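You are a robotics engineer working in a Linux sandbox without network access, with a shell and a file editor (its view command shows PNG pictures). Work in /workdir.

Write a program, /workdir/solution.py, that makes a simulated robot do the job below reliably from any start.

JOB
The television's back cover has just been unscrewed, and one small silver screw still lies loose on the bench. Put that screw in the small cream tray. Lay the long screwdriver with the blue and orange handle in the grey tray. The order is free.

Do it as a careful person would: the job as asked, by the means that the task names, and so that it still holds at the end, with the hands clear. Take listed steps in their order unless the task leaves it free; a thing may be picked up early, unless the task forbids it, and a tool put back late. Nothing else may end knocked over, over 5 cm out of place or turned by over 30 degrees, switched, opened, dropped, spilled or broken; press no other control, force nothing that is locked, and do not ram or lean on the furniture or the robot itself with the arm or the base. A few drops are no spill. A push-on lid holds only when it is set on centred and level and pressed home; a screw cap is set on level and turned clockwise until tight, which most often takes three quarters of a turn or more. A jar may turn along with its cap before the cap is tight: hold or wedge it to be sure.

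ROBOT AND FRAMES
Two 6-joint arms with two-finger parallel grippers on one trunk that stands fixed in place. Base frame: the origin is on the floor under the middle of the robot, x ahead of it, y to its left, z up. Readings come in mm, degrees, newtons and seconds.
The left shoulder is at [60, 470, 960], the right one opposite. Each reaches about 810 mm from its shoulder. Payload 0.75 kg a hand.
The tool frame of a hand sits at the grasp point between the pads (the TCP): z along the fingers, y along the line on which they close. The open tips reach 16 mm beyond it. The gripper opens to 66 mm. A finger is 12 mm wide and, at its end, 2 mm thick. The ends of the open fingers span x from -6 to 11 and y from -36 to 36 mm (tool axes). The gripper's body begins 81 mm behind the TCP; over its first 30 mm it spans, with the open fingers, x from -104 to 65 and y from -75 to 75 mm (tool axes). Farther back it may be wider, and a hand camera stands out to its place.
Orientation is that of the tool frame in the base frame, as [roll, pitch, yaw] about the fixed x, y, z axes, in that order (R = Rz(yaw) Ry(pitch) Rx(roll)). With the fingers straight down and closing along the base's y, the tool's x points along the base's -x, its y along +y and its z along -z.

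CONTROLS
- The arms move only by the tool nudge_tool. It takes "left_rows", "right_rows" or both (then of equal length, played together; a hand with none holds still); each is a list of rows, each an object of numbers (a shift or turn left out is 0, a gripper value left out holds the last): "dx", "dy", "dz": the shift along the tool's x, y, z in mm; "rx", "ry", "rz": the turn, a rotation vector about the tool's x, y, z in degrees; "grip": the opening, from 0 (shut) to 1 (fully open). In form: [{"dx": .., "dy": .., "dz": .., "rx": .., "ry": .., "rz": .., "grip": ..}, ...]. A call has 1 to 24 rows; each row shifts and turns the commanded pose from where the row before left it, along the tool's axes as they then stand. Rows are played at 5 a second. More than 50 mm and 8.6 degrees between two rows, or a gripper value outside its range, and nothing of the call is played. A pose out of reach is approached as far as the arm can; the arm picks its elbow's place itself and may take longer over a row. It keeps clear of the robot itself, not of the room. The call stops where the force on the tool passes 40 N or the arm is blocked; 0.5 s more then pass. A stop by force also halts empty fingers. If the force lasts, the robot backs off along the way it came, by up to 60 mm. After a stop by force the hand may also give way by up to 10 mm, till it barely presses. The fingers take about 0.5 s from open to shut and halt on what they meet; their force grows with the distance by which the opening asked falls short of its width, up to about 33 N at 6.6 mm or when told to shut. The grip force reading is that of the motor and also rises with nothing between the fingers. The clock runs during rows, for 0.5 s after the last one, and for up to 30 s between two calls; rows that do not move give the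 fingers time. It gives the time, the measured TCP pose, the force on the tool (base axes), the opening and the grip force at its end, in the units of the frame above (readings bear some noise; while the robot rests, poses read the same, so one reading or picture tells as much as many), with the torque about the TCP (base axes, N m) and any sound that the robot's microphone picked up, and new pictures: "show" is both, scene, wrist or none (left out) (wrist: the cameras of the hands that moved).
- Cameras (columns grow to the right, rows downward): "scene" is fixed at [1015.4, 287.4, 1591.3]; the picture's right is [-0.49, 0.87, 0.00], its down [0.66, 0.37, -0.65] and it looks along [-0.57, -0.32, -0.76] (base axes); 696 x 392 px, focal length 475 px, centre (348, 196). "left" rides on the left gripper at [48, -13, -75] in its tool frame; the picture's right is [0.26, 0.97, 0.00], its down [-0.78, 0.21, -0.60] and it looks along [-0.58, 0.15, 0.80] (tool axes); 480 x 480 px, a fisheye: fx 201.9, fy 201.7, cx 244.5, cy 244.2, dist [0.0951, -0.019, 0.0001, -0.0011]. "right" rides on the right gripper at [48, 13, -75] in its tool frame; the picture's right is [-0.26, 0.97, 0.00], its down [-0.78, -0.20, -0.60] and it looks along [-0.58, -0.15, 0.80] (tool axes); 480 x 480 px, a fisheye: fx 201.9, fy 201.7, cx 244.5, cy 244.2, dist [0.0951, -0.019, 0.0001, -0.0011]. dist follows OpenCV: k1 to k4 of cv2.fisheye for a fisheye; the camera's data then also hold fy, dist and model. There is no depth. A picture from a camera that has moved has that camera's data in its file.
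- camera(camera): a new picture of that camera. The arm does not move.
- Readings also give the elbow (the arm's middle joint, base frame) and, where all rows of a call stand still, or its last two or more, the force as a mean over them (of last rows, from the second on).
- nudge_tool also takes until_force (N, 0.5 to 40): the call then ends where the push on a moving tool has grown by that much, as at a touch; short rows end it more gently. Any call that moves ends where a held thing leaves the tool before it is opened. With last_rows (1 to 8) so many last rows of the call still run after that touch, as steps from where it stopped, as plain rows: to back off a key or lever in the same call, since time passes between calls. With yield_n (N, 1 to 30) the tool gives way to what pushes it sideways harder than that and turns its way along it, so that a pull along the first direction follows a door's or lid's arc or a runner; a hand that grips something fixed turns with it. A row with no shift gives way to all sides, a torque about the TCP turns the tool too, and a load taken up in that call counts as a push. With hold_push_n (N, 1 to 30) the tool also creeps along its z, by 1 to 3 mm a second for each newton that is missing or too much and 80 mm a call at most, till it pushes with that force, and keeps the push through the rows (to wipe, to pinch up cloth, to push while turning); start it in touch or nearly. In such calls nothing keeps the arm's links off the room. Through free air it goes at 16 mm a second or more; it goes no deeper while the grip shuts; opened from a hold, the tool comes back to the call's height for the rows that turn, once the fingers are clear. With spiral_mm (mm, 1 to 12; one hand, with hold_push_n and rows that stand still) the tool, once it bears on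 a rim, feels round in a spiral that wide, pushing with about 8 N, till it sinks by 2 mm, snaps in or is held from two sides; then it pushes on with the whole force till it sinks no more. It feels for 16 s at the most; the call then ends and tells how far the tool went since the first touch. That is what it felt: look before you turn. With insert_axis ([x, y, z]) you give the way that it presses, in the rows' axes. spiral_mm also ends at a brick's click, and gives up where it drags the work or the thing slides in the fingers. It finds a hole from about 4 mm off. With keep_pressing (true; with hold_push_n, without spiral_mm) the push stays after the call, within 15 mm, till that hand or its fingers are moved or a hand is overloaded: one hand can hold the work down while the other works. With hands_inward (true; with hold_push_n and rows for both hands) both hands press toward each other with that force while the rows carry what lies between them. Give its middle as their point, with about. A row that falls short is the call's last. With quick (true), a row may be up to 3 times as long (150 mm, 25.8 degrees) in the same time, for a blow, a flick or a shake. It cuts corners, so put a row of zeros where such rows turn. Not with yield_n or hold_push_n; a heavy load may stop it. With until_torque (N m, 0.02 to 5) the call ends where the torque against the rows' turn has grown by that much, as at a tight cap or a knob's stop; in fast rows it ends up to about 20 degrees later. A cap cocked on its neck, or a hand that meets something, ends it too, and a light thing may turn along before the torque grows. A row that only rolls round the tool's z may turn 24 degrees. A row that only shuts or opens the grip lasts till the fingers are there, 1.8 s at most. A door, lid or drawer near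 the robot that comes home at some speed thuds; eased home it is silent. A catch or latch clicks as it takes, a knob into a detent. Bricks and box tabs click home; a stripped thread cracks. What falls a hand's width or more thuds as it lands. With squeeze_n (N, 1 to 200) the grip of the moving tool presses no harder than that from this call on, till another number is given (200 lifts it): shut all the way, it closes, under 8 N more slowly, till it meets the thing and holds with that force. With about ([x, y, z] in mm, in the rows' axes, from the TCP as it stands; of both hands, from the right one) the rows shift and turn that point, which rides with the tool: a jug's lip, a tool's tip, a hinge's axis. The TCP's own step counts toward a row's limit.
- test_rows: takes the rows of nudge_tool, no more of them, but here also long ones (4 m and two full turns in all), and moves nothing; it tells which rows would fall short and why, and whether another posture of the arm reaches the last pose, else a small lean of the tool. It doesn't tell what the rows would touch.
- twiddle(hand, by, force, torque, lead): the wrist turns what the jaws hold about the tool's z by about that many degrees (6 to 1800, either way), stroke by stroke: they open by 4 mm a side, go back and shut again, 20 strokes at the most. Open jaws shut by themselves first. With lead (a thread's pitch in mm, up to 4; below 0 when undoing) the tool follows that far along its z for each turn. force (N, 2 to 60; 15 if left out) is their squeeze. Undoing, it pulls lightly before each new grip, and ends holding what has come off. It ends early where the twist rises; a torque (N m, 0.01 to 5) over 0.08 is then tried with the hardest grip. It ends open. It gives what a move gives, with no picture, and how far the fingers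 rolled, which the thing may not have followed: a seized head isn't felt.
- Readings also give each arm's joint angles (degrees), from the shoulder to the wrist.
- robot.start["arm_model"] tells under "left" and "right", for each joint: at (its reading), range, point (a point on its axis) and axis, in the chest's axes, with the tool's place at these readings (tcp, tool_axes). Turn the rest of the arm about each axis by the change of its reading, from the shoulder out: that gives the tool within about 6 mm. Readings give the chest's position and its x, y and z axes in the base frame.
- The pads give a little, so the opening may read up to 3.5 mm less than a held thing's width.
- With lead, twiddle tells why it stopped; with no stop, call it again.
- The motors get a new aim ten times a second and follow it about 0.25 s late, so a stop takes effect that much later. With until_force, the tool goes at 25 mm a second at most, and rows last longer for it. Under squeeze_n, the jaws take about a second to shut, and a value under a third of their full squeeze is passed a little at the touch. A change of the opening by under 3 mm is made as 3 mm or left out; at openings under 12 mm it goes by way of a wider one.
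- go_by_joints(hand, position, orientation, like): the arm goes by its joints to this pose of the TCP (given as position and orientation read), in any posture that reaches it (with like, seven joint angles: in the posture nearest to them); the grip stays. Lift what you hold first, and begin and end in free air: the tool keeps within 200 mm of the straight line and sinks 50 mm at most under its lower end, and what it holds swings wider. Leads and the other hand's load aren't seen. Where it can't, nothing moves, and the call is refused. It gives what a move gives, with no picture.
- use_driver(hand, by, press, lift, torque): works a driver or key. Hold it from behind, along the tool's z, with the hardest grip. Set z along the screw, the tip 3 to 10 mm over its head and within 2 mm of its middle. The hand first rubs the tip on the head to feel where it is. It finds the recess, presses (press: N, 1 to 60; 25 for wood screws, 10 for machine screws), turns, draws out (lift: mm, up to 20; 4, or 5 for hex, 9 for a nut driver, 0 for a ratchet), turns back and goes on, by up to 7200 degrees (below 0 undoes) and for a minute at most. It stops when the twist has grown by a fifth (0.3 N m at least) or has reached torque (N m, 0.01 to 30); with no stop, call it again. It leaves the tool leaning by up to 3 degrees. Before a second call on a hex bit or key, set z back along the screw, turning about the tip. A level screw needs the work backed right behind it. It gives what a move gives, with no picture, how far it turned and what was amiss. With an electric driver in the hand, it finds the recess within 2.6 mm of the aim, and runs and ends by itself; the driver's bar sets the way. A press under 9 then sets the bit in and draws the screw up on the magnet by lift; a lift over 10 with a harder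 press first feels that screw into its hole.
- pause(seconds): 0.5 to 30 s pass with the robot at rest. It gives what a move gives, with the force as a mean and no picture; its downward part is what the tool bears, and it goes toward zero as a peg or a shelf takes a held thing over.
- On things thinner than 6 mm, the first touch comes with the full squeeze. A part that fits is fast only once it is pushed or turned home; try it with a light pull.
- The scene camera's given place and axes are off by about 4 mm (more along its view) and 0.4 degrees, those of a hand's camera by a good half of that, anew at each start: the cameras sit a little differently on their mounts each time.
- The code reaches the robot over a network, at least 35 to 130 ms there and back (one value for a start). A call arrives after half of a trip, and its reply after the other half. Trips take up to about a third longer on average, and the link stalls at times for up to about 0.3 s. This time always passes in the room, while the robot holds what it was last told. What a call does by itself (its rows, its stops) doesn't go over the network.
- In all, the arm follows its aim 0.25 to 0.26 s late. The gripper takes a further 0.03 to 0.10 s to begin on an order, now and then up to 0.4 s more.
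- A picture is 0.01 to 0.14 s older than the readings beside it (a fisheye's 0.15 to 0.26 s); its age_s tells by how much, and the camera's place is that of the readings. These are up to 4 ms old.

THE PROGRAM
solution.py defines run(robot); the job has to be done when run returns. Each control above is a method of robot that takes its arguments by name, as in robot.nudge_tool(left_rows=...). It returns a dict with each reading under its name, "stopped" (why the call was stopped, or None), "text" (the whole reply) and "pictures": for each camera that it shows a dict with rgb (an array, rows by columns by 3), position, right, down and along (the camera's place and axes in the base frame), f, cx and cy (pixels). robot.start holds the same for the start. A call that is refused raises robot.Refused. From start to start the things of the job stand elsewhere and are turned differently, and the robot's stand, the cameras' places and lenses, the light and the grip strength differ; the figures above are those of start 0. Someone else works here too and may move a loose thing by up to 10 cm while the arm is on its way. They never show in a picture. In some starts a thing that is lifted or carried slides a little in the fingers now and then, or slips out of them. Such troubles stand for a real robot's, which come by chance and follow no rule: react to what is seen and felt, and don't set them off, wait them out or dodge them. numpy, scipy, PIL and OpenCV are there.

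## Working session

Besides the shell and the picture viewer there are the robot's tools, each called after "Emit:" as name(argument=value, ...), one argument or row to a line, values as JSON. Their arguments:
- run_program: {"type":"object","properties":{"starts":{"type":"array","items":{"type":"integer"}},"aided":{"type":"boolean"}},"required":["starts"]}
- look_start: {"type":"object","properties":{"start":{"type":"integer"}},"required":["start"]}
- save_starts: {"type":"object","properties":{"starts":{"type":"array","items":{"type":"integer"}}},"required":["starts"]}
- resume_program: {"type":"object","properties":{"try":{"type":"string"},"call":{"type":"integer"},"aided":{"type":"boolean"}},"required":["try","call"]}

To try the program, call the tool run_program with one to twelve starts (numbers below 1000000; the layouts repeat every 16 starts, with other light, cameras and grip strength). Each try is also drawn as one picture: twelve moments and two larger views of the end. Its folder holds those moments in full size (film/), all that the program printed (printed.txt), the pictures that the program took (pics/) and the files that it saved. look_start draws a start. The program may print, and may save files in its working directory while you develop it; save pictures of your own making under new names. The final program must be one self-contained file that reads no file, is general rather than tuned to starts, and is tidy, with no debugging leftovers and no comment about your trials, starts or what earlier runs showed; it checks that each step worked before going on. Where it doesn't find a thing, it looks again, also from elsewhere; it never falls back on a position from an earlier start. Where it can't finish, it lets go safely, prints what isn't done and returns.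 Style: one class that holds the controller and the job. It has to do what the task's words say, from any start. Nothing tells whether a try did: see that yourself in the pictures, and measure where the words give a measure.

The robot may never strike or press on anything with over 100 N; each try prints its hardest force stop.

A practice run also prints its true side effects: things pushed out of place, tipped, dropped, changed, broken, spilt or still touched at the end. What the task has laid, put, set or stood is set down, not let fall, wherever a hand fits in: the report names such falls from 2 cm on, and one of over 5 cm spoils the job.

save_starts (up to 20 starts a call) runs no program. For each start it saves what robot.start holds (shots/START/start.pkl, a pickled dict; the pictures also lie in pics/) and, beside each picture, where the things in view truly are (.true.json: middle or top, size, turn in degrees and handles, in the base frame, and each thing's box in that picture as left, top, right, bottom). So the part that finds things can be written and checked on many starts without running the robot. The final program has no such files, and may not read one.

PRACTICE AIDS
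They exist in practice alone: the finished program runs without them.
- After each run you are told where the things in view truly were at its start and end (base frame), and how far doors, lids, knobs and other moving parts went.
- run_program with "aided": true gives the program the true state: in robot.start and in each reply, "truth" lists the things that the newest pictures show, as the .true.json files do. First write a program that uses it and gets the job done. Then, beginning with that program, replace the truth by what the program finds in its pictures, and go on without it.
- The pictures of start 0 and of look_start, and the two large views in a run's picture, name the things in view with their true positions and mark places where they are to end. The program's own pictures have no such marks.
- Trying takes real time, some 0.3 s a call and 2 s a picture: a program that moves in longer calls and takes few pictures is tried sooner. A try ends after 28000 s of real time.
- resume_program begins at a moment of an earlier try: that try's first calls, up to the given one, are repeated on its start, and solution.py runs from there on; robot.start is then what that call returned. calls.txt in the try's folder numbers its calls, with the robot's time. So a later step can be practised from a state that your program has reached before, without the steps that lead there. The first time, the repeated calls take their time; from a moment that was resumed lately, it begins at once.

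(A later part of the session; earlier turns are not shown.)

```bash
cd /workdir/dev && cat build.sh && cat v_geom.py && cat v_ctrl.py
```

```text
#!/bin/bash
cd /workdir/dev
{ cat v_geom.py; for f in v_tray v_driver v_screw v_ctrl; do sed '1,/^#CUT/d' $f.py; done; [ "$1" = final ] || cat harness.py $2; } > ../solution.py
python -c "import ast;ast.parse(open('/workdir/solution.py').read())"; python -m pyflakes ../solution.py 2>/dev/null; awk 'length>100{print FILENAME": "FNR" long"}' ../solution.py | head -${LONG:-0}
"""Puts the loose screw in the cream tray and lays the long screwdriver in the grey tray.

Everything is found with the hand cameras and looked at again from close by before it is touched.
Lengths are in mm and angles in degrees; points are in the base frame.
"""
from itertools import islice
from types import SimpleNamespace

import cv2
import numpy as np
from scipy import ndimage
from scipy.optimize import least_squares
from scipy.spatial.transform import Rotation

BENCH = 720.0
UP = np.array([0.0, 0.0, 1.0])
FINGERS_DOWN = np.diag([-1.0, 1.0, -1.0])
TIP_REACH = 16.0
FULL_OPENING = 66.0

# Corners of a finger in tool axes: half width, distance from its inner face, z.
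FINGER = [(8, -1.5, 19), (8, 4, 19), (24, -1.5, -36), (26, 27, -35), (17, -1.5, -62), (26, 27, -62)]
# Points on a fingertip's outline as the camera sees it, with their outward normals (x, y in tool
# axes, y from the inner face), and the middle of the pads' ends.
FINGERTIP_EDGE = np.array([(x, 0, 0, -1) for x in (2, 4, 6, 8)]
                          + [(10 - 0.46 * y, y, 1, 0) for y in (2, 4, 6, 8, 10)])
PAD_END = np.array([3.5, 0.0, TIP_REACH])
# The opening for the screw; the body's front and the lower fingers as rectangles in tool axes.
PINCH_OPENING = 30.0
BODY = SimpleNamespace(middle=np.array([-19.5, 0.0, -81.0]), half=np.array([85.0, 75.0]))
PINCH = SimpleNamespace(middle=np.array([3.5, 0.0, 0.0]), half=np.array([11.0, 24.0]))

WALL = 4.0
TRAY_FLOOR = 3.0
# Half the outer size, the height, and the range of log brightness against the bench.
GREY_TRAY = SimpleNamespace(name="grey tray", half=np.array([131.0, 91.0]), height=49.5,
                            brightness=(-0.65, 0.08))
CREAM_TRAY = SimpleNamespace(name="cream tray", half=np.array([55.0, 40.0]), height=18.0,
                             brightness=(0.06, 1.2))

DRIVER_LENGTH = 261.0
HANDLE_RADIUS = 14.5
# The handle as a row of balls: their distances from the butt, and their radii.
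HANDLE_STATIONS = np.arange(11.0, 100.1, 1.0)
HANDLE_RADII = np.interp(HANDLE_STATIONS, [11, 22, 33, 46, 59, 73, 86, 100],
                         [13.8, 14.6, 15.1, 14.9, 12.9, 11.0, 12.6, 13.9])


# ---------------------------------------------------------------- geometry

def turn(vector):
    """The matrix of a rotation vector."""
    return Rotation.from_rotvec(vector, degrees=True).as_matrix()


def heading(angle):
    """The level unit vector at this angle from the base's x."""
    return np.array([np.cos(np.radians(angle)), np.sin(np.radians(angle)), 0.0])


def angle_of(vector):
    return float(np.degrees(np.arctan2(vector[1], vector[0])))


def wrap(angle, period=360.0):
    return (angle + period / 2) % period - period / 2


def unit(vectors):
    return vectors / np.linalg.norm(vectors, axis=-1, keepdims=True)


def swing(start, end):
    """The shortest rotation vector that takes one unit vector to another."""
    axis = np.cross(start, end)
    size = np.linalg.norm(axis) + 1e-12
    return axis / size * np.degrees(np.arctan2(size, start @ end))


def hand_frame(reply, hand):
    """Position and axes of a hand's TCP, as read."""
    axes = Rotation.from_euler("xyz", reply[hand + "_orientation"], degrees=True)
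    return np.array(reply[hand + "_position"], float), axes.as_matrix()


def make_pose(position, yaw, lean=(0.0, 0.0)):
    """A pose: the TCP's position, the hand's yaw, and its lean about the base's x and y.

    With no lean the fingers point down, and the hand's camera looks ahead along the yaw."""
    return np.array([*position, yaw, *lean[:2]], float)


def above(spot, height, yaw, beyond=0.0):
    """A pose over a spot; from a little beyond it, more of it is seen clear of the fingers."""
    return make_pose(np.r_[spot[:2], height] + beyond * heading(yaw), yaw)


def at_height(pose, height):
    return make_pose([*pose[:2], height], pose[3], pose[4:])


def raised(pose, by):
    return at_height(pose, pose[2] + by)


def axes_of(pose):
    return turn([*pose[4:], 0.0]) @ turn(UP * pose[3]) @ FINGERS_DOWN


def pose_of(position, axes):
    lean = swing(-UP, axes[:, 2])
    return make_pose(position, angle_of(-axes[:, 0] @ turn(lean)), lean)


def tips_at(spot, yaw, lean, opening=0.0):
    """The pose with the pads' ends over a spot, and their lowest corner at its height."""
    pose = make_pose(spot, yaw, lean)
    axes = axes_of(pose)
    pose[:3] += np.abs(axes[2, :2]) @ [6.0, opening / 2] * UP - axes @ PAD_END
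    return pose


def pinch_poses(spot, yaw, yaw_now):
    """Poses for the fingertips at a spot, those first that are nearest to upright along a yaw."""
    options = [(abs(wrap(off, 180)) / 2 + abs(pitch) + abs(wrap(yaw + off) - yaw_now) / 50,
                wrap(yaw + off), pitch)
               for off in range(0, 360, 30) for pitch in range(-30, 31, 10)]
    return [tips_at(spot, yaw, pitch * heading(yaw + 90))
            for _, yaw, pitch in sorted(options) if abs(yaw) < 110]


def overhangs(pose, part, points):
    """Whether a part of the gripper is over any of these points."""
    axes = axes_of(pose)
    offsets = (points - pose[:3] - axes @ part.middle)[:, :2] @ np.linalg.inv(axes[:2, :2]).T
    return bool(np.all(np.abs(offsets) < part.half, axis=1).any())


def row_between(start, end):
    """The row that takes a hand from one pose to another."""
    axes = axes_of(start)
    rotation = Rotation.from_matrix(axes.T @ axes_of(end)).as_rotvec(degrees=True)
    values = [*(end[:3] - start[:3]) @ axes, *rotation]
    return dict(zip(("dx", "dy", "dz", "rx", "ry", "rz"), map(float, values)))


# ----------------------------------------------------------------- cameras

def make_view(reply, hand):
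    """A hand's picture with its camera's pose and a mask of the pixels that show the room."""
    picture = reply["pictures"][hand]
    rgb = np.ascontiguousarray(picture["rgb"], np.uint8)
    tcp, tool = hand_frame(reply, hand)
    view = SimpleNamespace(
        rgb=rgb, tones=tones(rgb), opening=reply[hand + "_gripper_width"],
        tcp=tcp, tool=tool, position=np.array(picture["position"], float),
        axes=np.array([picture["right"], picture["down"], picture["along"]], float).T,
        focal=np.array([picture["f"], picture["fy"]]), dist=picture["dist"],
        centre=np.array([picture["cx"], picture["cy"]]))
    mask_gripper(view)
    return view


def mask_gripper(view):
    """Sets a view's mask: all but the gripper and the fisheye's dark border."""
    rows, columns = view.rgb.shape[:2]
    pixels = np.dstack(np.meshgrid(np.arange(columns), np.arange(rows)))
    radius = np.linalg.norm(pixels - [columns / 2, rows / 2], axis=-1)
    view.clear = np.uint8((radius < min(rows, columns) / 2 - 6)
                          & (rays(view, pixels) @ view.tool[:, 2] > 0.2))
    for side in (-1, 1):
        corners = np.array([[sign * x, side * (view.opening / 2 + y), z]
                            for x, y, z in FINGER for sign in (-1, 1)])
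        chords = np.linspace(corners[:, None], corners[None], 12).reshape(-1, 3)
        outline = project(view, chords @ view.tool.T + view.tcp)
        cv2.fillConvexPoly(view.clear, cv2.convexHull(outline.astype(np.int32)), 0)


def centre_on_fingers(view):
    """Shifts a view's camera on its mount till the fingertips show where they are."""
    edge = FINGERTIP_EDGE + [0.0, view.opening / 2, 0.0, 0.0]
    edge = np.vstack([edge, edge * [1, -1, 1, -1]])
    shifts = level_grid([0, 0], 8, 0.4, TIP_REACH).reshape(-1, 1, 3)
    contrast = 0.0
    for side in (-1, 1):
        points = shifts + np.c_[edge[:, :2] + side * edge[:, 2:], np.zeros(len(edge))]
        pixels = project(view, points @ view.tool.T + view.tcp)
        contrast += side * sample(view.tones, pixels)[..., 0].mean(axis=1)
    if contrast.max() > 0.2:
        view.position = view.position - view.tool[:, :2] @ shifts[contrast.argmax(), 0, :2]
        mask_gripper(view)


def tilted(view, vector):
    """The view of a hand that truly stands turned by this rotation vector about its TCP."""
    error = turn(vector)
    return SimpleNamespace(**{**vars(view), "axes": error @ view.axes, "tool": error @ view.tool,
                              "position": view.tcp + error @ (view.position - view.tcp)})


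def bend(view, angle):
    """The fisheye's picture radius, in focal lengths, for an angle off its axis in radians."""
    return angle * np.polyval([*view.dist[::-1], 1.0], angle ** 2)


def project(view, points):
    """Pixels of points."""
    local = (points - view.position) @ view.axes
    radius = np.maximum(np.hypot(local[..., 0], local[..., 1]), 1e-9)
    scale = bend(view, np.minimum(np.arctan2(radius, local[..., 2]), 1.7)) / radius
    return local[..., :2] * scale[..., None] * view.focal + view.centre


def rays(view, pixels):
    """Unit vectors from the camera through pixels."""
    flat = (np.asarray(pixels, float) - view.centre) / view.focal
    radius = np.maximum(np.linalg.norm(flat, axis=-1), 1e-9)
    angles = np.linspace(0, 1.7, 400)
    depth = radius / np.tan(np.interp(radius, bend(view, angles), angles))
    return unit(np.concatenate([flat, depth[..., None]], axis=-1)) @ view.axes.T


def on_level(view, pixels, height):
    """The points at this height that pixels show."""
    direction = rays(view, pixels)
    reach = (height - view.position[2]) / np.minimum(direction[..., 2], -1e-3)
    return view.position + direction * reach[..., None]


def sample(image, pixels):
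    """An image's values at a 2-D array of pixels; zero outside it."""
    pixels = np.clip(pixels, -9, 9999).astype(np.float32)
    return cv2.remap(image, pixels[..., 0], pixels[..., 1], cv2.INTER_LINEAR)


def level_grid(middle, reach, step, height):
    """A level square of points, with x along the columns and y along the rows."""
    offsets = np.arange(-reach, reach, step)
    x, y = np.meshgrid(middle[0] + offsets, middle[1] + offsets)
    return np.dstack([x, y, np.full(x.shape, height)])


def tones(rgb):
    """Per pixel: log brightness, log of blue over red, and log of green over the two."""
    red, green, blue = np.log(rgb.astype(np.float32) + 12).transpose(2, 0, 1)
    return np.dstack([(red + green + blue) / 3, blue - red, green - (red + blue) / 2])


def blur(image, sigma):
    return cv2.GaussianBlur(image, (0, 0), sigma)
from v_screw import *
#CUT


# --------------------------------------------------------------- the robot

# Poses from which each hand looks over its side of the bench, well above what lies there.
SURVEYS = {
    "left": [make_pose([340, 420, 950], 0), make_pose([470, 500, 920], 0),
             make_pose([330, 560, 900], 0), make_pose([570, 570, 920], 0),
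             make_pose([260, 330, 920], 0)],
    "right": [make_pose([400, -340, 980], 90), make_pose([480, -460, 980], 90),
              make_pose([280, -100, 980], 90), make_pose([330, -260, 950], 60)],
}
GOES = 12
ARM_REACH = 598.0
HAND_LENGTH = 200.0
NO_POINTS = np.zeros((0, 3))
ON_BENCH = BENCH + TIP_REACH
MOST_FRICTION = 10.0
# The pads take the handle this far from its butt, with its axis this far beyond the TCP.
GRIP_STATION = 48.0
GRIP_DEPTH = 7.0
SHAFT_STATION = 128.0


class BenchWorker:
    """Moves the hands and does the two parts of the job.

    A step that does not work out raises a RuntimeError; the part then begins with a new look."""

    def __init__(self, robot):
        self.robot = robot
        self.reply = robot.start
        self.tilts = {"left": np.zeros(2), "right": np.zeros(2)}
        # The hands that may do the present part, and the one at work.
        self.hands, self.hand = [], None
        # The tray of the present part, and its place (x, y, yaw) as last seen.
        self.tray, self.place = None, None
        # The width of what is held, and the pose in which it was taken.
        self.held_width, self.picked_at = None, None
        # How often the hand has gone down for the thing, and whether it has fallen since.
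        self.picks, self.fell = 0, False
        # Where the screw has been sought in vain.
        self.misses = []

    # Readings

    def pose(self):
        """The working hand's pose, corrected by the tilt that its pictures have shown."""
        pose = pose_of(*hand_frame(self.reply, self.hand))
        pose[3] = self.reachable_yaw(pose)
        pose[4:] += self.tilts[self.hand]
        return pose

    def shoulder(self):
        start = self.robot.start
        return np.add(start["chest position"], start["arm_model"][self.hand]["point"][1])

    def reachable_yaw(self, pose):
        """A pose's yaw, counted so that no turn leads through the stop of the wrist."""
        outward = angle_of(pose[:3] - self.shoulder())
        return outward + wrap(pose[3] - outward)

    def overreach(self, pose):
        """The level vector by which a pose lies beyond the length of the arm."""
        wrist = pose[:3] - HAND_LENGTH * axes_of(pose)[:, 2] - self.shoulder()
        excess = np.linalg.norm(wrist[:2]) - np.sqrt(ARM_REACH ** 2 - wrist[2] ** 2)
        return max(excess, 0.0) * heading(angle_of(wrist))

    def has_room(self, pose, television=NO_POINTS):
        """Whether the arm reaches a pose, clear of the robot's body and of the television."""
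        if overhangs(pose, BODY, television) or self.overreach(pose).any():
            return False
        rows = [row_between(self.pose(), raised(pose, -10.0))]
        return "fall short" not in self.robot.test_rows(**{self.hand + "_rows": rows})["text"]

    def width(self):
        return self.reply[self.hand + "_gripper_width"]

    def push(self):
        return self.reply[self.hand + "_force"][2]

    def likely_spots(self):
        """Where a thing that has been in the hand is looked for first."""
        return [] if self.picked_at is None else [self.pose(), self.picked_at]

    # Moves

    def play(self, rows, show="none"):
        """Plays rows, and checks that they were not stopped and that a held thing is still held."""
        for first in range(0, len(rows), 24):
            self.reply = self.robot.nudge_tool(show=show,
                                               **{self.hand + "_rows": rows[first:first + 24]})
            if self.held_width and self.width() < min(0.5 * self.held_width, self.held_width - 1):
                self.held_width, self.fell = None, True
                raise RuntimeError("the held thing slipped out")
            if self.reply["stopped"]:
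                raise RuntimeError(self.reply["stopped"])

    def step(self, goal, pace, rest=1):
        """Commands the change from the measured pose to a goal, at so many mm a row."""
        start = self.pose()
        change = make_pose(goal[:3], self.reachable_yaw(goal), goal[4:]) - start
< truncated lines 360-445 >
...t by it, or None.

        The large tray also tells the hand's true tilt well enough to keep it."""
        if self.held_width and self.tray is GREY_TRAY:
            mask_handle(view, view.tcp[2] - GRIP_DEPTH)
        fit = see_tray(view, self.tray, self.place)
        if fit is None:
            return None
        self.place = fit.place
        if self.tray is GREY_TRAY:
            self.tilts[self.hand] = np.clip(self.tilts[self.hand] + fit.tilt, -7, 7)
        return tilted(view, [*fit.tilt, 0.0])

    def check_tray(self):
        """Whether the tray is seen from right above its place."""
        pose = above(self.place, BENCH + 100 + 1.6 * self.tray.height, SURVEYS[self.hand][0][3], 35)
        return self.note_tray(self.look_from(pose)) is not None

    def find_tray(self):
        """Looks for the tray till a hand sees it from right above; that hand does the work."""
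        if len(self.hands) == 1 and self.check_tray():
            return
        for hand in self.hands:
            self.hand = hand
            for pose in SURVEYS[hand]:
                if self.note_tray(self.look_from(pose)) and self.check_tray():
                    self.hands = [hand]
                    return
            self.travel(SURVEYS[hand][0])
        raise RuntimeError(f"the {self.tray.name} was not found")

    # The screw

    def plan_pinch(self, screw, television):
        """The best pose with room for the fingers at the screw, or None.

        They go to its sides, and at every third pick to its ends."""
        yaw = screw.yaw + (90.0 if self.picks % 3 == 2 else 0.0)
        walls = NO_POINTS if screw.in_tray else wall_points(CREAM_TRAY, self.place)
        for pose in pinch_poses([*screw.position[:2], BENCH], yaw, self.pose()[3]):
            if not overhangs(pose, PINCH, walls) and self.has_room(pose, television):
                return pose
        return None

    def likely_marks(self, view, middle, reach, limit):
        """The marks in a view that may be the screw and that the hand can get at, the best first."""
        marks = see_screws(view, middle, reach, self.place)
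        for mark in marks:
            mark.doubt += sum(0.5 for miss in self.misses if np.linalg.norm(miss - mark.position) < 15)
        for mark in sorted(marks, key=lambda mark: mark.doubt):
            if mark.doubt < limit and (self.picks or not mark.in_tray):
                mark.television = see_television(view, mark.position)
                mark.pinch = self.plan_pinch(mark, mark.television)
                if mark.pinch is not None:
                    yield mark

    def find_screw(self, spots):
        """Looks at these spots, then all over; ends with the hand above the screw."""
        poses = [above(spot, BENCH + 135, 0.0, 20.0) for spot in spots] + SURVEYS[self.hand]
        for limit in (2.8, 3.6):
            for pose in poses:
                view = self.look_from(pose)
                for mark in islice(self.likely_marks(view, view.tcp, 260, limit + 0.9), 2):
                    close = self.look_from(raised(mark.pinch, 115))
                    for screw in self.likely_marks(close, mark.position, 120, limit):
                        return screw
                    self.misses.append(mark.position)
        raise RuntimeError("the screw was not found")

    def check_screw(self, screw, most_turn):
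        """The screw as it shows from just above it."""
        view = self.look()
        centre_on_fingers(view)
        screw = fit_screw(view, screw, most_turn)
        if screw.score < 0.14:
            raise RuntimeError("the screw is no longer in its place")
        return screw

    def pick_screw(self, screw):
        """Takes the screw by its head, which is brought to the middle of the pads first."""
        goal, television = screw.pinch, screw.television
        self.misses.append(screw.position)
        self.open(PINCH_OPENING)
        for _ in range(4):
            self.move(raised(goal, 60), pace=15.0)
            self.move(raised(goal, 36), pace=12.0, within=5.0)
            screw = self.check_screw(screw, 180)
            hover, goal = goal, self.plan_pinch(screw, television)
            if goal is None:
                raise RuntimeError("there is no room for the hand at the screw")
            if np.linalg.norm(goal[:2] - hover[:2]) < 15 and abs(goal[3:] - hover[3:]).max() < 20:
                break
        self.picks += 1
        for _ in range(3):
            self.rise(goal[2] + 18)
            self.move(raised(goal, 24), pace=6.0, within=4.0)
            if self.lower(goal, deeper=6.0) > 4.0:
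                raise RuntimeError("the fingers met something above the screw")
            screw, here = self.check_screw(screw, 36), self.pose()
            miss = screw.position - here[:3] - axes_of(here) @ PAD_END
            if abs(miss @ heading(here[3])) < 3.5 and abs(miss @ heading(here[3] + 90)) < 7:
                break
            goal[:2] = here[:2] + miss[:2]
        self.grasp(0.8, 20.0)

    def place_screw(self):
        carry = ON_BENCH + CREAM_TRAY.height + 28
        self.rise(carry)
        if self.note_tray(self.look_from(above(self.place, carry, 0.0, 42.0))) is None:
            self.find_tray()
        poses = pinch_poses([*self.place[:2], BENCH + TRAY_FLOOR + 2], 0.0, 0.0)
        goal = next(filter(self.has_room, poses), None)
        if goal is None:
            raise RuntimeError("the cream tray is out of reach")
        self.travel(at_height(goal, carry))
        self.move(at_height(goal, carry - 16), pace=6.0, within=4.0)
        if self.lower(goal) > 6.0:
            raise RuntimeError("the fingers met something above the tray's floor")
        self.open(self.held_width + 12)

    def put_screw(self):
        """One go at the screw, from wherever things stand; gives whether it is in its tray."""
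        if not self.held_width:
            spots = self.likely_spots()
            self.find_tray()
            mark = self.find_screw(spots)
            if mark.in_tray:
                return True
            self.pick_screw(mark)
        self.place_screw()
        view = self.note_tray(self.look_from(above(self.place, BENCH + 100, 0.0, 25.0)))
        marks = see_screws(view, self.place, 60, self.place) if view else []
        return any(mark.in_tray and mark.doubt < 3.0 for mark in marks)

    # The screwdriver

    def see_loose_driver(self, view):
        """The screwdriver on the bench, or at the tray, where it may be propped on the rim."""
        driver = see_driver(view, BENCH + HANDLE_RADIUS, freedom=1.0)
        if driver:
            points = driver.butt + np.outer(np.linspace(0, DRIVER_LENGTH, 9), driver.axis)
            if max(room_in(GREY_TRAY, self.place, point) for point in points) > -10:
                return see_driver(view, BENCH + TRAY_FLOOR + HANDLE_RADIUS, freedom=5.0)
        return driver

    def lies_in_tray(self, driver):
        """Whether the screwdriver lies between the tray's walls, and flat on its floor."""
        ends = driver.butt + np.outer([0.0, DRIVER_LENGTH], driver.axis)
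        return room_in(GREY_TRAY, self.place, ends) > -6.0 and abs(driver.pitch) < 4.0

    def free_side(self, driver):
        """The side of the handle that has room: the tray's middle in it, else the robot's side."""
        spot = driver.butt + GRIP_STATION * driver.axis
        towards = self.place[:2] if room_in(GREY_TRAY, self.place, spot) > 0 else np.zeros(2)
        side = unit(np.cross(UP, driver.axis))
        return side if side[:2] @ (towards - spot[:2]) > 0 else -side

    def find_driver(self, spots):
        """Looks from here, at these spots, then all over; ends above the screwdriver's handle."""
        poses = [self.pose()] + [above(spot, BENCH + 180, spot[3]) for spot in spots]
        for pose in poses + SURVEYS[self.hand]:
            driver = self.see_loose_driver(self.look_from(pose))
            if driver:
                spot = driver.butt + GRIP_STATION * driver.axis + 15 * self.free_side(driver)
                view = self.look_from(above(spot, BENCH + 170, angle_of(driver.axis)))
                driver = self.see_loose_driver(view)
                if driver:
                    at_tray = room_in(GREY_TRAY, self.place, spot) > -20
                    driver.television = NO_POINTS if at_tray else see_television(view, spot)
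                    return driver
        raise RuntimeError("the screwdriver was not found")

    def check_driver(self):
        """The screwdriver as it shows from just above it."""
        driver = self.see_loose_driver(self.look())
        if driver is None:
            raise RuntimeError("the screwdriver is no longer in its place")
        return driver

    def grasp_pose(self, driver, lean):
        """The pose with the handle between the pads, leaning to its free side."""
        fingers = -unit(UP + np.tan(np.radians(lean)) * self.free_side(driver))
        fingers = unit(fingers - (fingers @ driver.axis) * driver.axis)
        axes = np.c_[-driver.axis, np.cross(driver.axis, fingers), fingers]
        return pose_of(driver.butt + GRIP_STATION * driver.axis - GRIP_DEPTH * fingers, axes)

    def draw_out(self, driver):
        """Slides the screwdriver by its shaft to its free side, where the handle can be taken."""
        side, opening = self.free_side(driver), 24.0

        def at_shaft():
            spot = driver.butt + SHAFT_STATION * driver.axis - 2 * side
            return tips_at([*spot[:2], BENCH + 1], angle_of(driver.axis), 30 * np.cross(UP, side),
                           opening)

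        self.open(opening)
        self.travel(raised(at_shaft(), 80))
        self.move(raised(at_shaft(), 45), pace=10.0, within=5.0)
        driver = self.check_driver()
        self.move(raised(at_shaft(), 30), pace=6.0, within=4.0)
        if self.lower(at_shaft()) > 5.0:
            raise RuntimeError("the fingers met something above the shaft")
        self.grasp(2.0, 12.0)
        self.move(self.pose() + np.r_[45 * side + 2 * UP, 0.0, 0.0, 0.0], pace=5.0)
        self.open(opening)

    def pick_driver(self, driver, lean):
        self.fell = False
        self.open(48.0)
        for _ in range(4):
            hover = raised(self.grasp_pose(driver, lean), 52)
            self.move(raised(hover, 25), pace=20.0)
            self.move(hover, pace=10.0, within=5.0)
            driver = self.check_driver()
            goal = self.grasp_pose(driver, lean)
            if np.linalg.norm(goal[:2] - hover[:2]) < 12 and abs(wrap(goal[3] - hover[3])) < 6:
                break
        self.picks += 1
        goal[2] = max(goal[2], ON_BENCH + 5)
        self.move(raised(goal, 38), pace=6.0, within=4.0)
        if self.lower(goal) > 5.0:
            raise RuntimeError("the fingers met something above the handle")
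        self.grasp(20.0, 35.0)

    def plan_laying(self, over_tray):
        """The pose that lays the screwdriver down, from how it sits in the hand just now."""
        view = self.look()
        driver = see_driver(view, view.tcp[2] - GRIP_DEPTH, freedom=4.0)
        if driver is None:
            raise RuntimeError("the screwdriver is not seen in the hand")
        butt, axis = (driver.butt - view.tcp) @ view.tool, driver.axis @ view.tool
        if over_tray and self.note_tray(view) is None:
            self.find_tray()
        return laying_pose(self.place, butt, axis, self.pose()[3])

    def place_driver(self):
        rim = ON_BENCH + GREY_TRAY.height
        self.rise(rim + 55)
        goal = self.plan_laying(over_tray=False)
        for _ in range(5):
            self.travel(at_height(goal, rim + 55))
            goal = self.plan_laying(over_tray=True)
            miss = goal - self.pose()
            if np.linalg.norm(miss[:2]) < 12 and np.abs(wrap(miss[3:])).max() < 5:
                break
        self.move(at_height(goal, rim + 12), pace=6.0, within=4.0)
        if self.lower(goal, deeper=8.0) > 10.0:
            raise RuntimeError("the hand met something above the tray's floor")
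        self.open(self.held_width + 12)

    def lay_driver(self):
        """One go at the screwdriver, from wherever things stand; gives whether it is in its tray.

        If it has fallen into the tray, it is taken up once more and laid down properly."""
        if not self.held_width:
            spots = self.likely_spots()
            self.find_tray()
            driver = self.find_driver(spots)
            if self.lies_in_tray(driver) and not self.fell:
                return True
            for lean in (11.0, 18.0):
                if self.has_room(self.grasp_pose(driver, lean), driver.television):
                    self.pick_driver(driver, lean)
                    break
            else:
                self.draw_out(driver)
                return False
        self.place_driver()
        view = self.note_tray(self.look_from(above(self.pose(), BENCH + 160, self.pose()[3])))
        driver = view and self.see_loose_driver(view)
        return bool(driver) and self.lies_in_tray(driver)

    # The job

    def attempt(self, action, *arguments):
        """Runs an action, and gives None if it does not work out."""
        try:
            return action(*arguments)
        except (RuntimeError, self.robot.Refused) as problem:
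            print(f"Setback: {problem}")
            return None

    def put_back(self):
        """Sets the held thing down where it was picked up."""
        self.travel(raised(self.picked_at, 100))
        self.move(raised(self.picked_at, 60), pace=6.0, within=4.0)
        self.lower(self.picked_at, deeper=3.0)
        self.open(self.held_width + 12)

    def withdraw(self, height):
        """Lifts the hand clear, and opens it if it is empty."""
        self.rise(height)
        if not self.held_width:
            self.open(FULL_OPENING)

    def do_part(self, go, tray, hands):
        """Has goes at one part of the job till it is seen to be done, and clears the hand away."""
        self.hands, self.tray, self.place = hands, tray, None
        self.picked_at, self.picks, self.fell = None, 0, False
        for _ in range(GOES):
            done = self.attempt(go)
            if done:
                break
            self.attempt(self.withdraw, ON_BENCH + tray.height + 30)
        if self.held_width:
            self.attempt(self.put_back)
        self.attempt(self.withdraw, BENCH + 180)
        self.attempt(self.travel, SURVEYS[self.hand][0])
        return done

    def work(self):
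        for thing, go, tray, hands in (
                ("screw", self.put_screw, CREAM_TRAY, ["left", "right"]),
                ("screwdriver", self.lay_driver, GREY_TRAY, ["right", "left"])):
            if self.do_part(go, tray, hands):
                print(f"Done: the {thing} is in the {tray.name}.")
            else:
                print(f"Not done: the {thing} is not seen in the {tray.name}.")


def run(robot):
    BenchWorker(robot).work()
```

```bash
cd /workdir/dev && cat v_tray.py v_driver.py
```

```text
from v_geom import *
#CUT


# ------------------------------------------------------------------- trays

def edge_field(image, clear, sigma):
    """Edge strength from 0 to 1 as a vector at twice the angle of the edge's normal."""
    smooth = blur(image[..., :2] * np.float32([1.0, 1.5]), sigma)
    along_rows, along_columns = np.gradient(smooth, axis=(0, 1))
    field = np.dstack([(along_columns ** 2 - along_rows ** 2).sum(axis=2),
                       2 * (along_columns * along_rows).sum(axis=2)])
    size = np.linalg.norm(field, axis=2) + 1e-12
    slope = np.sqrt(size) * sigma
    inside = cv2.erode(clear, np.ones((3, 3), np.uint8), iterations=int(sigma + 1))
    return field * (inside * slope / (slope + 0.04) / size)[..., None]


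def outline(half, spacing):
    """Points round a rectangle, the directions of their sides, and the sides' numbers."""
    corners = np.array([[1, 1], [-1, 1], [-1, -1], [1, -1], [1, 1]]) * half
    parts = []
    for side, (start, end) in enumerate(zip(corners, corners[1:])):
        count = int(np.linalg.norm(end - start) / spacing)
        for share in (np.arange(count) + 0.5) / count:
            parts.append((start + share * (end - start), unit(end - start), side))
    return [np.array(column) for column in zip(*parts)]


def tray_candidates(view, tray, count=3):
    """The likeliest places (x, y, yaw) of a tray, from edges at its rim's height."""
    step = tray.half[0] / 45 + 1
    margin = np.linalg.norm(tray.half)
    grid = level_grid(view.tcp, 280 + margin, step, BENCH + tray.height)
    pixels = project(view, grid)
    field = blur(edge_field(sample(view.tones, pixels), sample(view.clear, pixels), 1.0), 1.5)
    points, directions, sides = outline(tray.half - WALL / 2, step)
    reach = int(margin / step) + 1
    best, best_yaw = np.zeros(grid.shape[:2]), np.zeros(grid.shape[:2])
    for yaw in range(0, 180, 4):
        cells = np.rint(points @ turn(UP * yaw)[:2, :2].T / step).astype(int) + reach
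        across = field @ np.float32(heading(2 * yaw)[:2])
        score = 1.0
        for side in range(4):
            kernel = np.zeros((2 * reach + 1,) * 2, np.float32)
            kernel[cells[sides == side, 1], cells[sides == side, 0]] = 1 if side % 2 else -1
            support = cv2.filter2D(across, -1, kernel / np.abs(kernel).sum(),
                                   borderType=cv2.BORDER_CONSTANT)
            score = score * (np.maximum(support, 0) + 0.05)
        best_yaw[score > best] = yaw
        best = np.maximum(best, score)
    found = []
    while len(found) < count and best.max() > 0:
        peak = np.unravel_index(best.argmax(), best.shape)
        found.append(np.array([*grid[peak][:2], best_yaw[peak]]))
        best[np.linalg.norm(grid - grid[peak], axis=2) < tray.half[1] / 2] = 0
    return found


def tray_edges(view, tray, place):
    """Points on the edges of a tray that the camera can see, in the tray's own axes.

    Gives the points, their edges' directions and the number of each one's side."""
    eye = (view.position - [place[0], place[1], BENCH]) @ turn(UP * place[2])
    inner = tray.half - WALL
    edges = []
    for half, height in ((tray.half, tray.height), (inner, tray.height),
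                         (inner, TRAY_FLOOR), (tray.half, 0.0)):
        points, directions, sides = outline(half, tray.half[0] / 7)
        at_rim = points + (eye[:2] - points) * (tray.height - height) / (eye[2] - height)
        seen = np.ones(len(points), bool)
        if height == TRAY_FLOOR:
            seen = np.all(np.abs(at_rim) < inner - 2, axis=1)
        elif height == 0:
            outward = directions[:, ::-1] * [1, -1]
            seen = ((at_rim - points) * outward).sum(axis=1) > 3
        edges.append(np.c_[points, np.full(len(points), height),
                           directions, np.zeros(len(points)), sides][seen])
    edges = np.vstack(edges)
    return edges[:, :3], edges[:, 3:6], edges[:, 6].astype(int)


def tray_pixels(view, guess, points):
    """Pixels of a tray's own points.

    A guess is the tray's x, y, yaw and rise over the bench, and the hand's tilt about x and y."""
    view = tilted(view, [*guess[4:], 0.0])
    return project(view, points @ turn(UP * guess[2]).T + [*guess[:2], BENCH + guess[3]])


def edge_profiles(view, starts, ends, offsets):
    """Edge strength from 0 to 1 at offsets across short stretches, and where it is in view."""
    normals = unit(ends - starts)[:, ::-1] * [1, -1]
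    pixels = np.linspace(starts, ends, 9)[:, :, None] + normals[:, None] * offsets[:, None]
    pixels = pixels.reshape(-1, len(offsets), 2)
    shape = (9, len(starts), len(offsets), -1)
    seen = sample(view.clear, pixels).reshape(shape).min(axis=(0, 3)) > 0
    profiles = sample(view.tones, pixels).reshape(shape).mean(axis=0) * [1.0, 1.5, 0.0]
    slope = np.linalg.norm(ndimage.gaussian_filter1d(profiles, 1.4, axis=1, order=1), axis=2)
    peak = ndimage.maximum_filter1d(slope, 9, axis=1) + 1e-9
    return np.where(seen, (slope / peak) ** 3 * peak / (peak + 0.015), 0.1), seen, normals


def fit_tray(view, tray, place, tilt=(0.0, 0.0)):
    """Fits a tray's edges to a view, and with them the true tilt of the hand that took it.

    The fit's sides tell how well each side of the tray shows, from 0 to 1, the worst first."""
    random = np.random.default_rng(0)
    expected = np.array([*place, 0.0, *tilt])
    doubt = np.array([25.0, 25.0, 8.0, 2.0, *[tray.half[0] / 45] * 2])
    offsets = np.arange(-40, 40.1, 0.5)
    guess = expected
    for scales in ((9, 6, 4, 2.5, 1.5, 1), (4, 2.5, 1.5, 1, 0.6, 0.3)):
        points, directions, sides = tray_edges(view, tray, guess)
        starts, ends = (tray_pixels(view, guess, points + directions * tray.half[0] * share)
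                        for share in (-0.06, 0.06))
        strength, seen, normals = edge_profiles(view, starts, ends, offsets)
        pixels = tray_pixels(view, guess, points)
        shifts = np.array([((tray_pixels(view, guess + step, points) - pixels) * normals).sum(1)
                           for step in np.eye(6) * 0.1]) / 0.1
        used = seen[:, len(offsets) // 2]
        stiffness = shifts[:, used] @ shifts[:, used].T / max(used.sum(), 1)
        elite = np.zeros((1, 6))
        for scale in scales:
            spread = np.linalg.inv(stiffness * (3 / scale ** 2) + np.diag(doubt ** -2))
            steps = random.multivariate_normal(np.zeros(6), spread, 6000)
            steps += elite[random.integers(len(elite), size=len(steps))]
            cells = np.rint((steps @ shifts - offsets[0]) * 2).astype(int).clip(0, len(offsets) - 1)
            support = ndimage.gaussian_filter1d(strength, scale / 2)[np.arange(len(points)), cells]
            cost = 0.006 * np.square((guess + steps - expected) / doubt).sum(1) - support.mean(1)
            order = np.argsort(cost)[:int(10 + 20 * scale)]
            elite = steps[order]
        guess = guess + elite.mean(axis=0)
    support, seen = support[order[0]], seen[np.arange(len(points)), cells[order[0]]]
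    by_side = [support[seen & (sides == side)].sum() / max((seen & (sides == side)).sum(), 4)
               for side in range(4)]
    return SimpleNamespace(place=guess[:3], tilt=guess[4:], sides=np.sort(by_side))


def has_colour(view, tray, fit):
    """Whether the floor in a fit looks like this tray's, against the bench round it."""
    floor = level_grid([0, 0], 0.75, 0.1, 0.5).reshape(-1, 3) * [*tray.half, tray.height]
    ring = outline(tray.half + 12 + tray.height / 2, 3.0)[0]
    colours = []
    for points in (floor, np.c_[ring, np.zeros(len(ring))]):
        pixels = tray_pixels(view, [*fit.place, 0.0, *fit.tilt], points)[None]
        colours.append(sample(view.tones, pixels)[sample(view.clear, pixels) > 0])
    inside, outside = colours
    if min(len(inside), len(outside)) < 12:
        return False
    outside = outside[outside[:, 0] >= np.median(outside[:, 0])]
    brightness, blueness, greenness = np.median(inside, axis=0) - np.median(outside, axis=0)
    return (tray.brightness[0] < brightness < tray.brightness[1]
            and 0.0 < blueness < 0.3 and abs(greenness + 0.03) < 0.08)


def see_tray(view, tray, expected=None):
    """The fit of a tray in a view, or None.

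    Three sides have to show; away from where it was expected, its colour has to be right too."""
    fits = []
    if expected is not None:
        fit = fit_tray(view, tray, expected)
        unmoved = np.linalg.norm(fit.place - expected) < 12
        if fit.sides[0] > 0.5 or (unmoved and fit.sides[1] > 0.45):
            return fit
        fits.append(fit)
    fits += [fit_tray(view, tray, place) for place in tray_candidates(view, tray)]
    fits += [fit_tray(view, tray, fit.place, fit.tilt) for fit in fits]
    fits = [fit for fit in fits
            if fit.sides[1] > 0.42 and fit.sides.sum() > 1.8 and has_colour(view, tray, fit)]
    return max(fits, key=lambda fit: fit.sides.sum(), default=None)


def room_in(tray, place, points):
    """The least distance of points from a tray's inner walls; below zero outside them."""
    local = (np.asarray(points)[..., :2] - place[:2]) @ turn(UP * place[2])[:2, :2]
    return float((tray.half - WALL - np.abs(local)).min())


def wall_points(tray, place):
    """Points along the foot of a tray's outer walls."""
    points = outline(tray.half, 3.0)[0] @ turn(UP * place[2])[:2, :2].T + place[:2]
    return np.c_[points, np.full(len(points), BENCH)]
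from v_tray import *
#CUT


# ------------------------------------------------------------- screwdriver

def handle_colours(view):
    """Masks of the handle's blue and of its orange."""
    image = blur(view.rgb.astype(np.float32), 0.6)
    cast = np.median(image[view.clear > 0] / (image[view.clear > 0][:, 1:2] + 1), axis=0)
    red, green, blue = np.moveaxis(image / cast, 2, 0)
    limit = 14 + 0.04 * green + 12 * (view.clear == 0) * (red < 110)
    return (blue - np.maximum(green, red) > limit + 6), (red - green > limit) & (red > blue)


def handle_candidates(view, height):
    """Blue patches of the grip's size with orange at their ends.

    Gives for each the butt and yaw that it would have at this height, and the mask of the whole."""
    blue, orange = handle_colours(view)
    patches, count = ndimage.label(blue)
    ends, _ = ndimage.label(orange)
    found = []
    for label in np.flatnonzero(np.bincount(patches.ravel())[1:] >= 25) + 1:
        grip = patches == label
        near = np.unique(ends[cv2.dilate(grip.astype(np.uint8), np.ones((9, 9), np.uint8)) > 0])
        parts = [ends == end for end in near if end]
        if not parts:
            continue
        spots = [on_level(view, np.argwhere(part)[:, ::-1], height) for part in [grip] + parts]
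        middle = spots[0].mean(axis=0)
        offsets = [part.mean(axis=0) - middle for part in spots[1:]]
        lengths = [np.ptp(part @ unit(offset)) * (25 < np.linalg.norm(offset) < 90)
                   for part, offset in zip(spots[1:], offsets)]
        axis = unit(offsets[int(np.argmax(lengths))])
        if max(lengths) > 15 and 35 < np.ptp(spots[0] @ axis) < 130:
            whole = np.any([grip] + [part for part, offset in zip(parts, offsets)
                                     if abs(offset @ np.cross(UP, axis)) < 25], axis=0)
            found.append((middle - 44 * axis, angle_of(axis), whole))
    return found


def mask_handle(view, height):
    """Takes the screwdriver's handle out of a view's mask."""
    for _, _, mask in handle_candidates(view, height):
        view.clear[cv2.dilate(mask.astype(np.uint8), np.ones((9, 9), np.uint8)) > 0] = 0


def fit_driver(view, mask, butt, yaw, freedom):
    """Fits the handle's shape to the outline of a mask.

    The greater the freedom, the farther it may leave the given height and the level."""
    solid = cv2.morphologyEx(mask.astype(np.uint8), cv2.MORPH_CLOSE, np.ones((5, 5), np.uint8))
    contours, _ = cv2.findContours(solid, cv2.RETR_EXTERNAL, cv2.CHAIN_APPROX_NONE)
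    pixels = np.vstack(contours)[:, 0]
    pixels = pixels[::1 + len(pixels) // 200]
    seen = view.clear[pixels[:, 1], pixels[:, 0]] > 0
    directions = rays(view, pixels)

    def axis_of(guess):
        return heading(guess[3]) * np.cos(np.radians(guess[4])) + UP * np.sin(np.radians(guess[4]))

    def gaps(guess):
        balls = guess[:3] + HANDLE_STATIONS[:, None] * axis_of(guess) - view.position
        depth = directions @ balls.T
        gap = np.sqrt(np.maximum((balls ** 2).sum(axis=1) - depth ** 2, 1e-6)) - HANDLE_RADII
        gap = (gap * view.focal[0] / np.abs(depth)).min(axis=1) + 0.3
        return np.where(seen, gap, np.maximum(gap, 0))

    def misfit(guess):
        gap = gaps(guess)
        return np.r_[gap / (1 + gap ** 2) ** 0.25 * np.sqrt(20 / len(gap)),
                     (guess[2] - butt[2]) / freedom, guess[4] / freedom]

    guess = least_squares(misfit, [*butt, yaw, 0.0], diff_step=1e-5, x_scale=[1, 1, 1, 1, 2]).x
    axis = axis_of(guess)
    area = np.pi * HANDLE_RADIUS ** 2 * view.focal[0] ** 2 / np.square(
        guess[:3] + 55 * axis - view.position).sum()
    return SimpleNamespace(butt=guess[:3], axis=axis, pitch=guess[4],
                           misfit=float(np.abs(gaps(guess)).mean()), fill=solid.sum() / area)


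def see_driver(view, height, freedom):
    """The screwdriver in a view, with its handle at about this height, or None."""
    fits = [fit_driver(view, mask, butt, yaw, freedom)
            for butt, yaw, mask in handle_candidates(view, height)]
    fits = [fit for fit in fits if fit.misfit < 3.5 and 2.5 < fit.fill < 7.5]
    return min(fits, key=lambda fit: fit.misfit + abs(fit.fill - 5), default=None)


def laying_pose(place, butt, axis, yaw_now):
    """The hand's pose that lays the held screwdriver in the grey tray with the most room.

    The butt and the axis are given in tool axes. The screwdriver is longer than the tray, so it
    goes along a diagonal, and the fingers need room at the height of the rim."""
    level = FINGERS_DOWN @ turn(swing(axis, np.array([-1.0, 0.0, 0.0])))
    butt = level @ butt
    ends = [butt + [along, side * radius, 0.0] for side in (-1, 1)
            for along, radius in ((0, 11.0), (12, HANDLE_RADIUS), (DRIVER_LENGTH, 4.0))]
    knuckles = [level @ [x, y, -25.0] for x in (-22, 22) for y in (-40, 40)]
    options = []
    for yaw in yaw_now + np.arange(-90.0, 90.0):
        points = (np.array(ends + knuckles) @ turn(UP * (yaw - place[2])).T)[:, :2]
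        room = (GREY_TRAY.half - WALL - np.ptp(points, axis=0) / 2).min()
        options.append((room - 0.03 * abs(yaw - yaw_now), yaw, (points.min(0) + points.max(0)) / 2))
    _, yaw, middle = max(options, key=lambda option: option[0])
    spot = place[:2] - turn(UP * place[2])[:2, :2] @ middle
    return pose_of([*spot, BENCH + TRAY_FLOOR + HANDLE_RADIUS - butt[2]], turn(UP * yaw) @ level)
```

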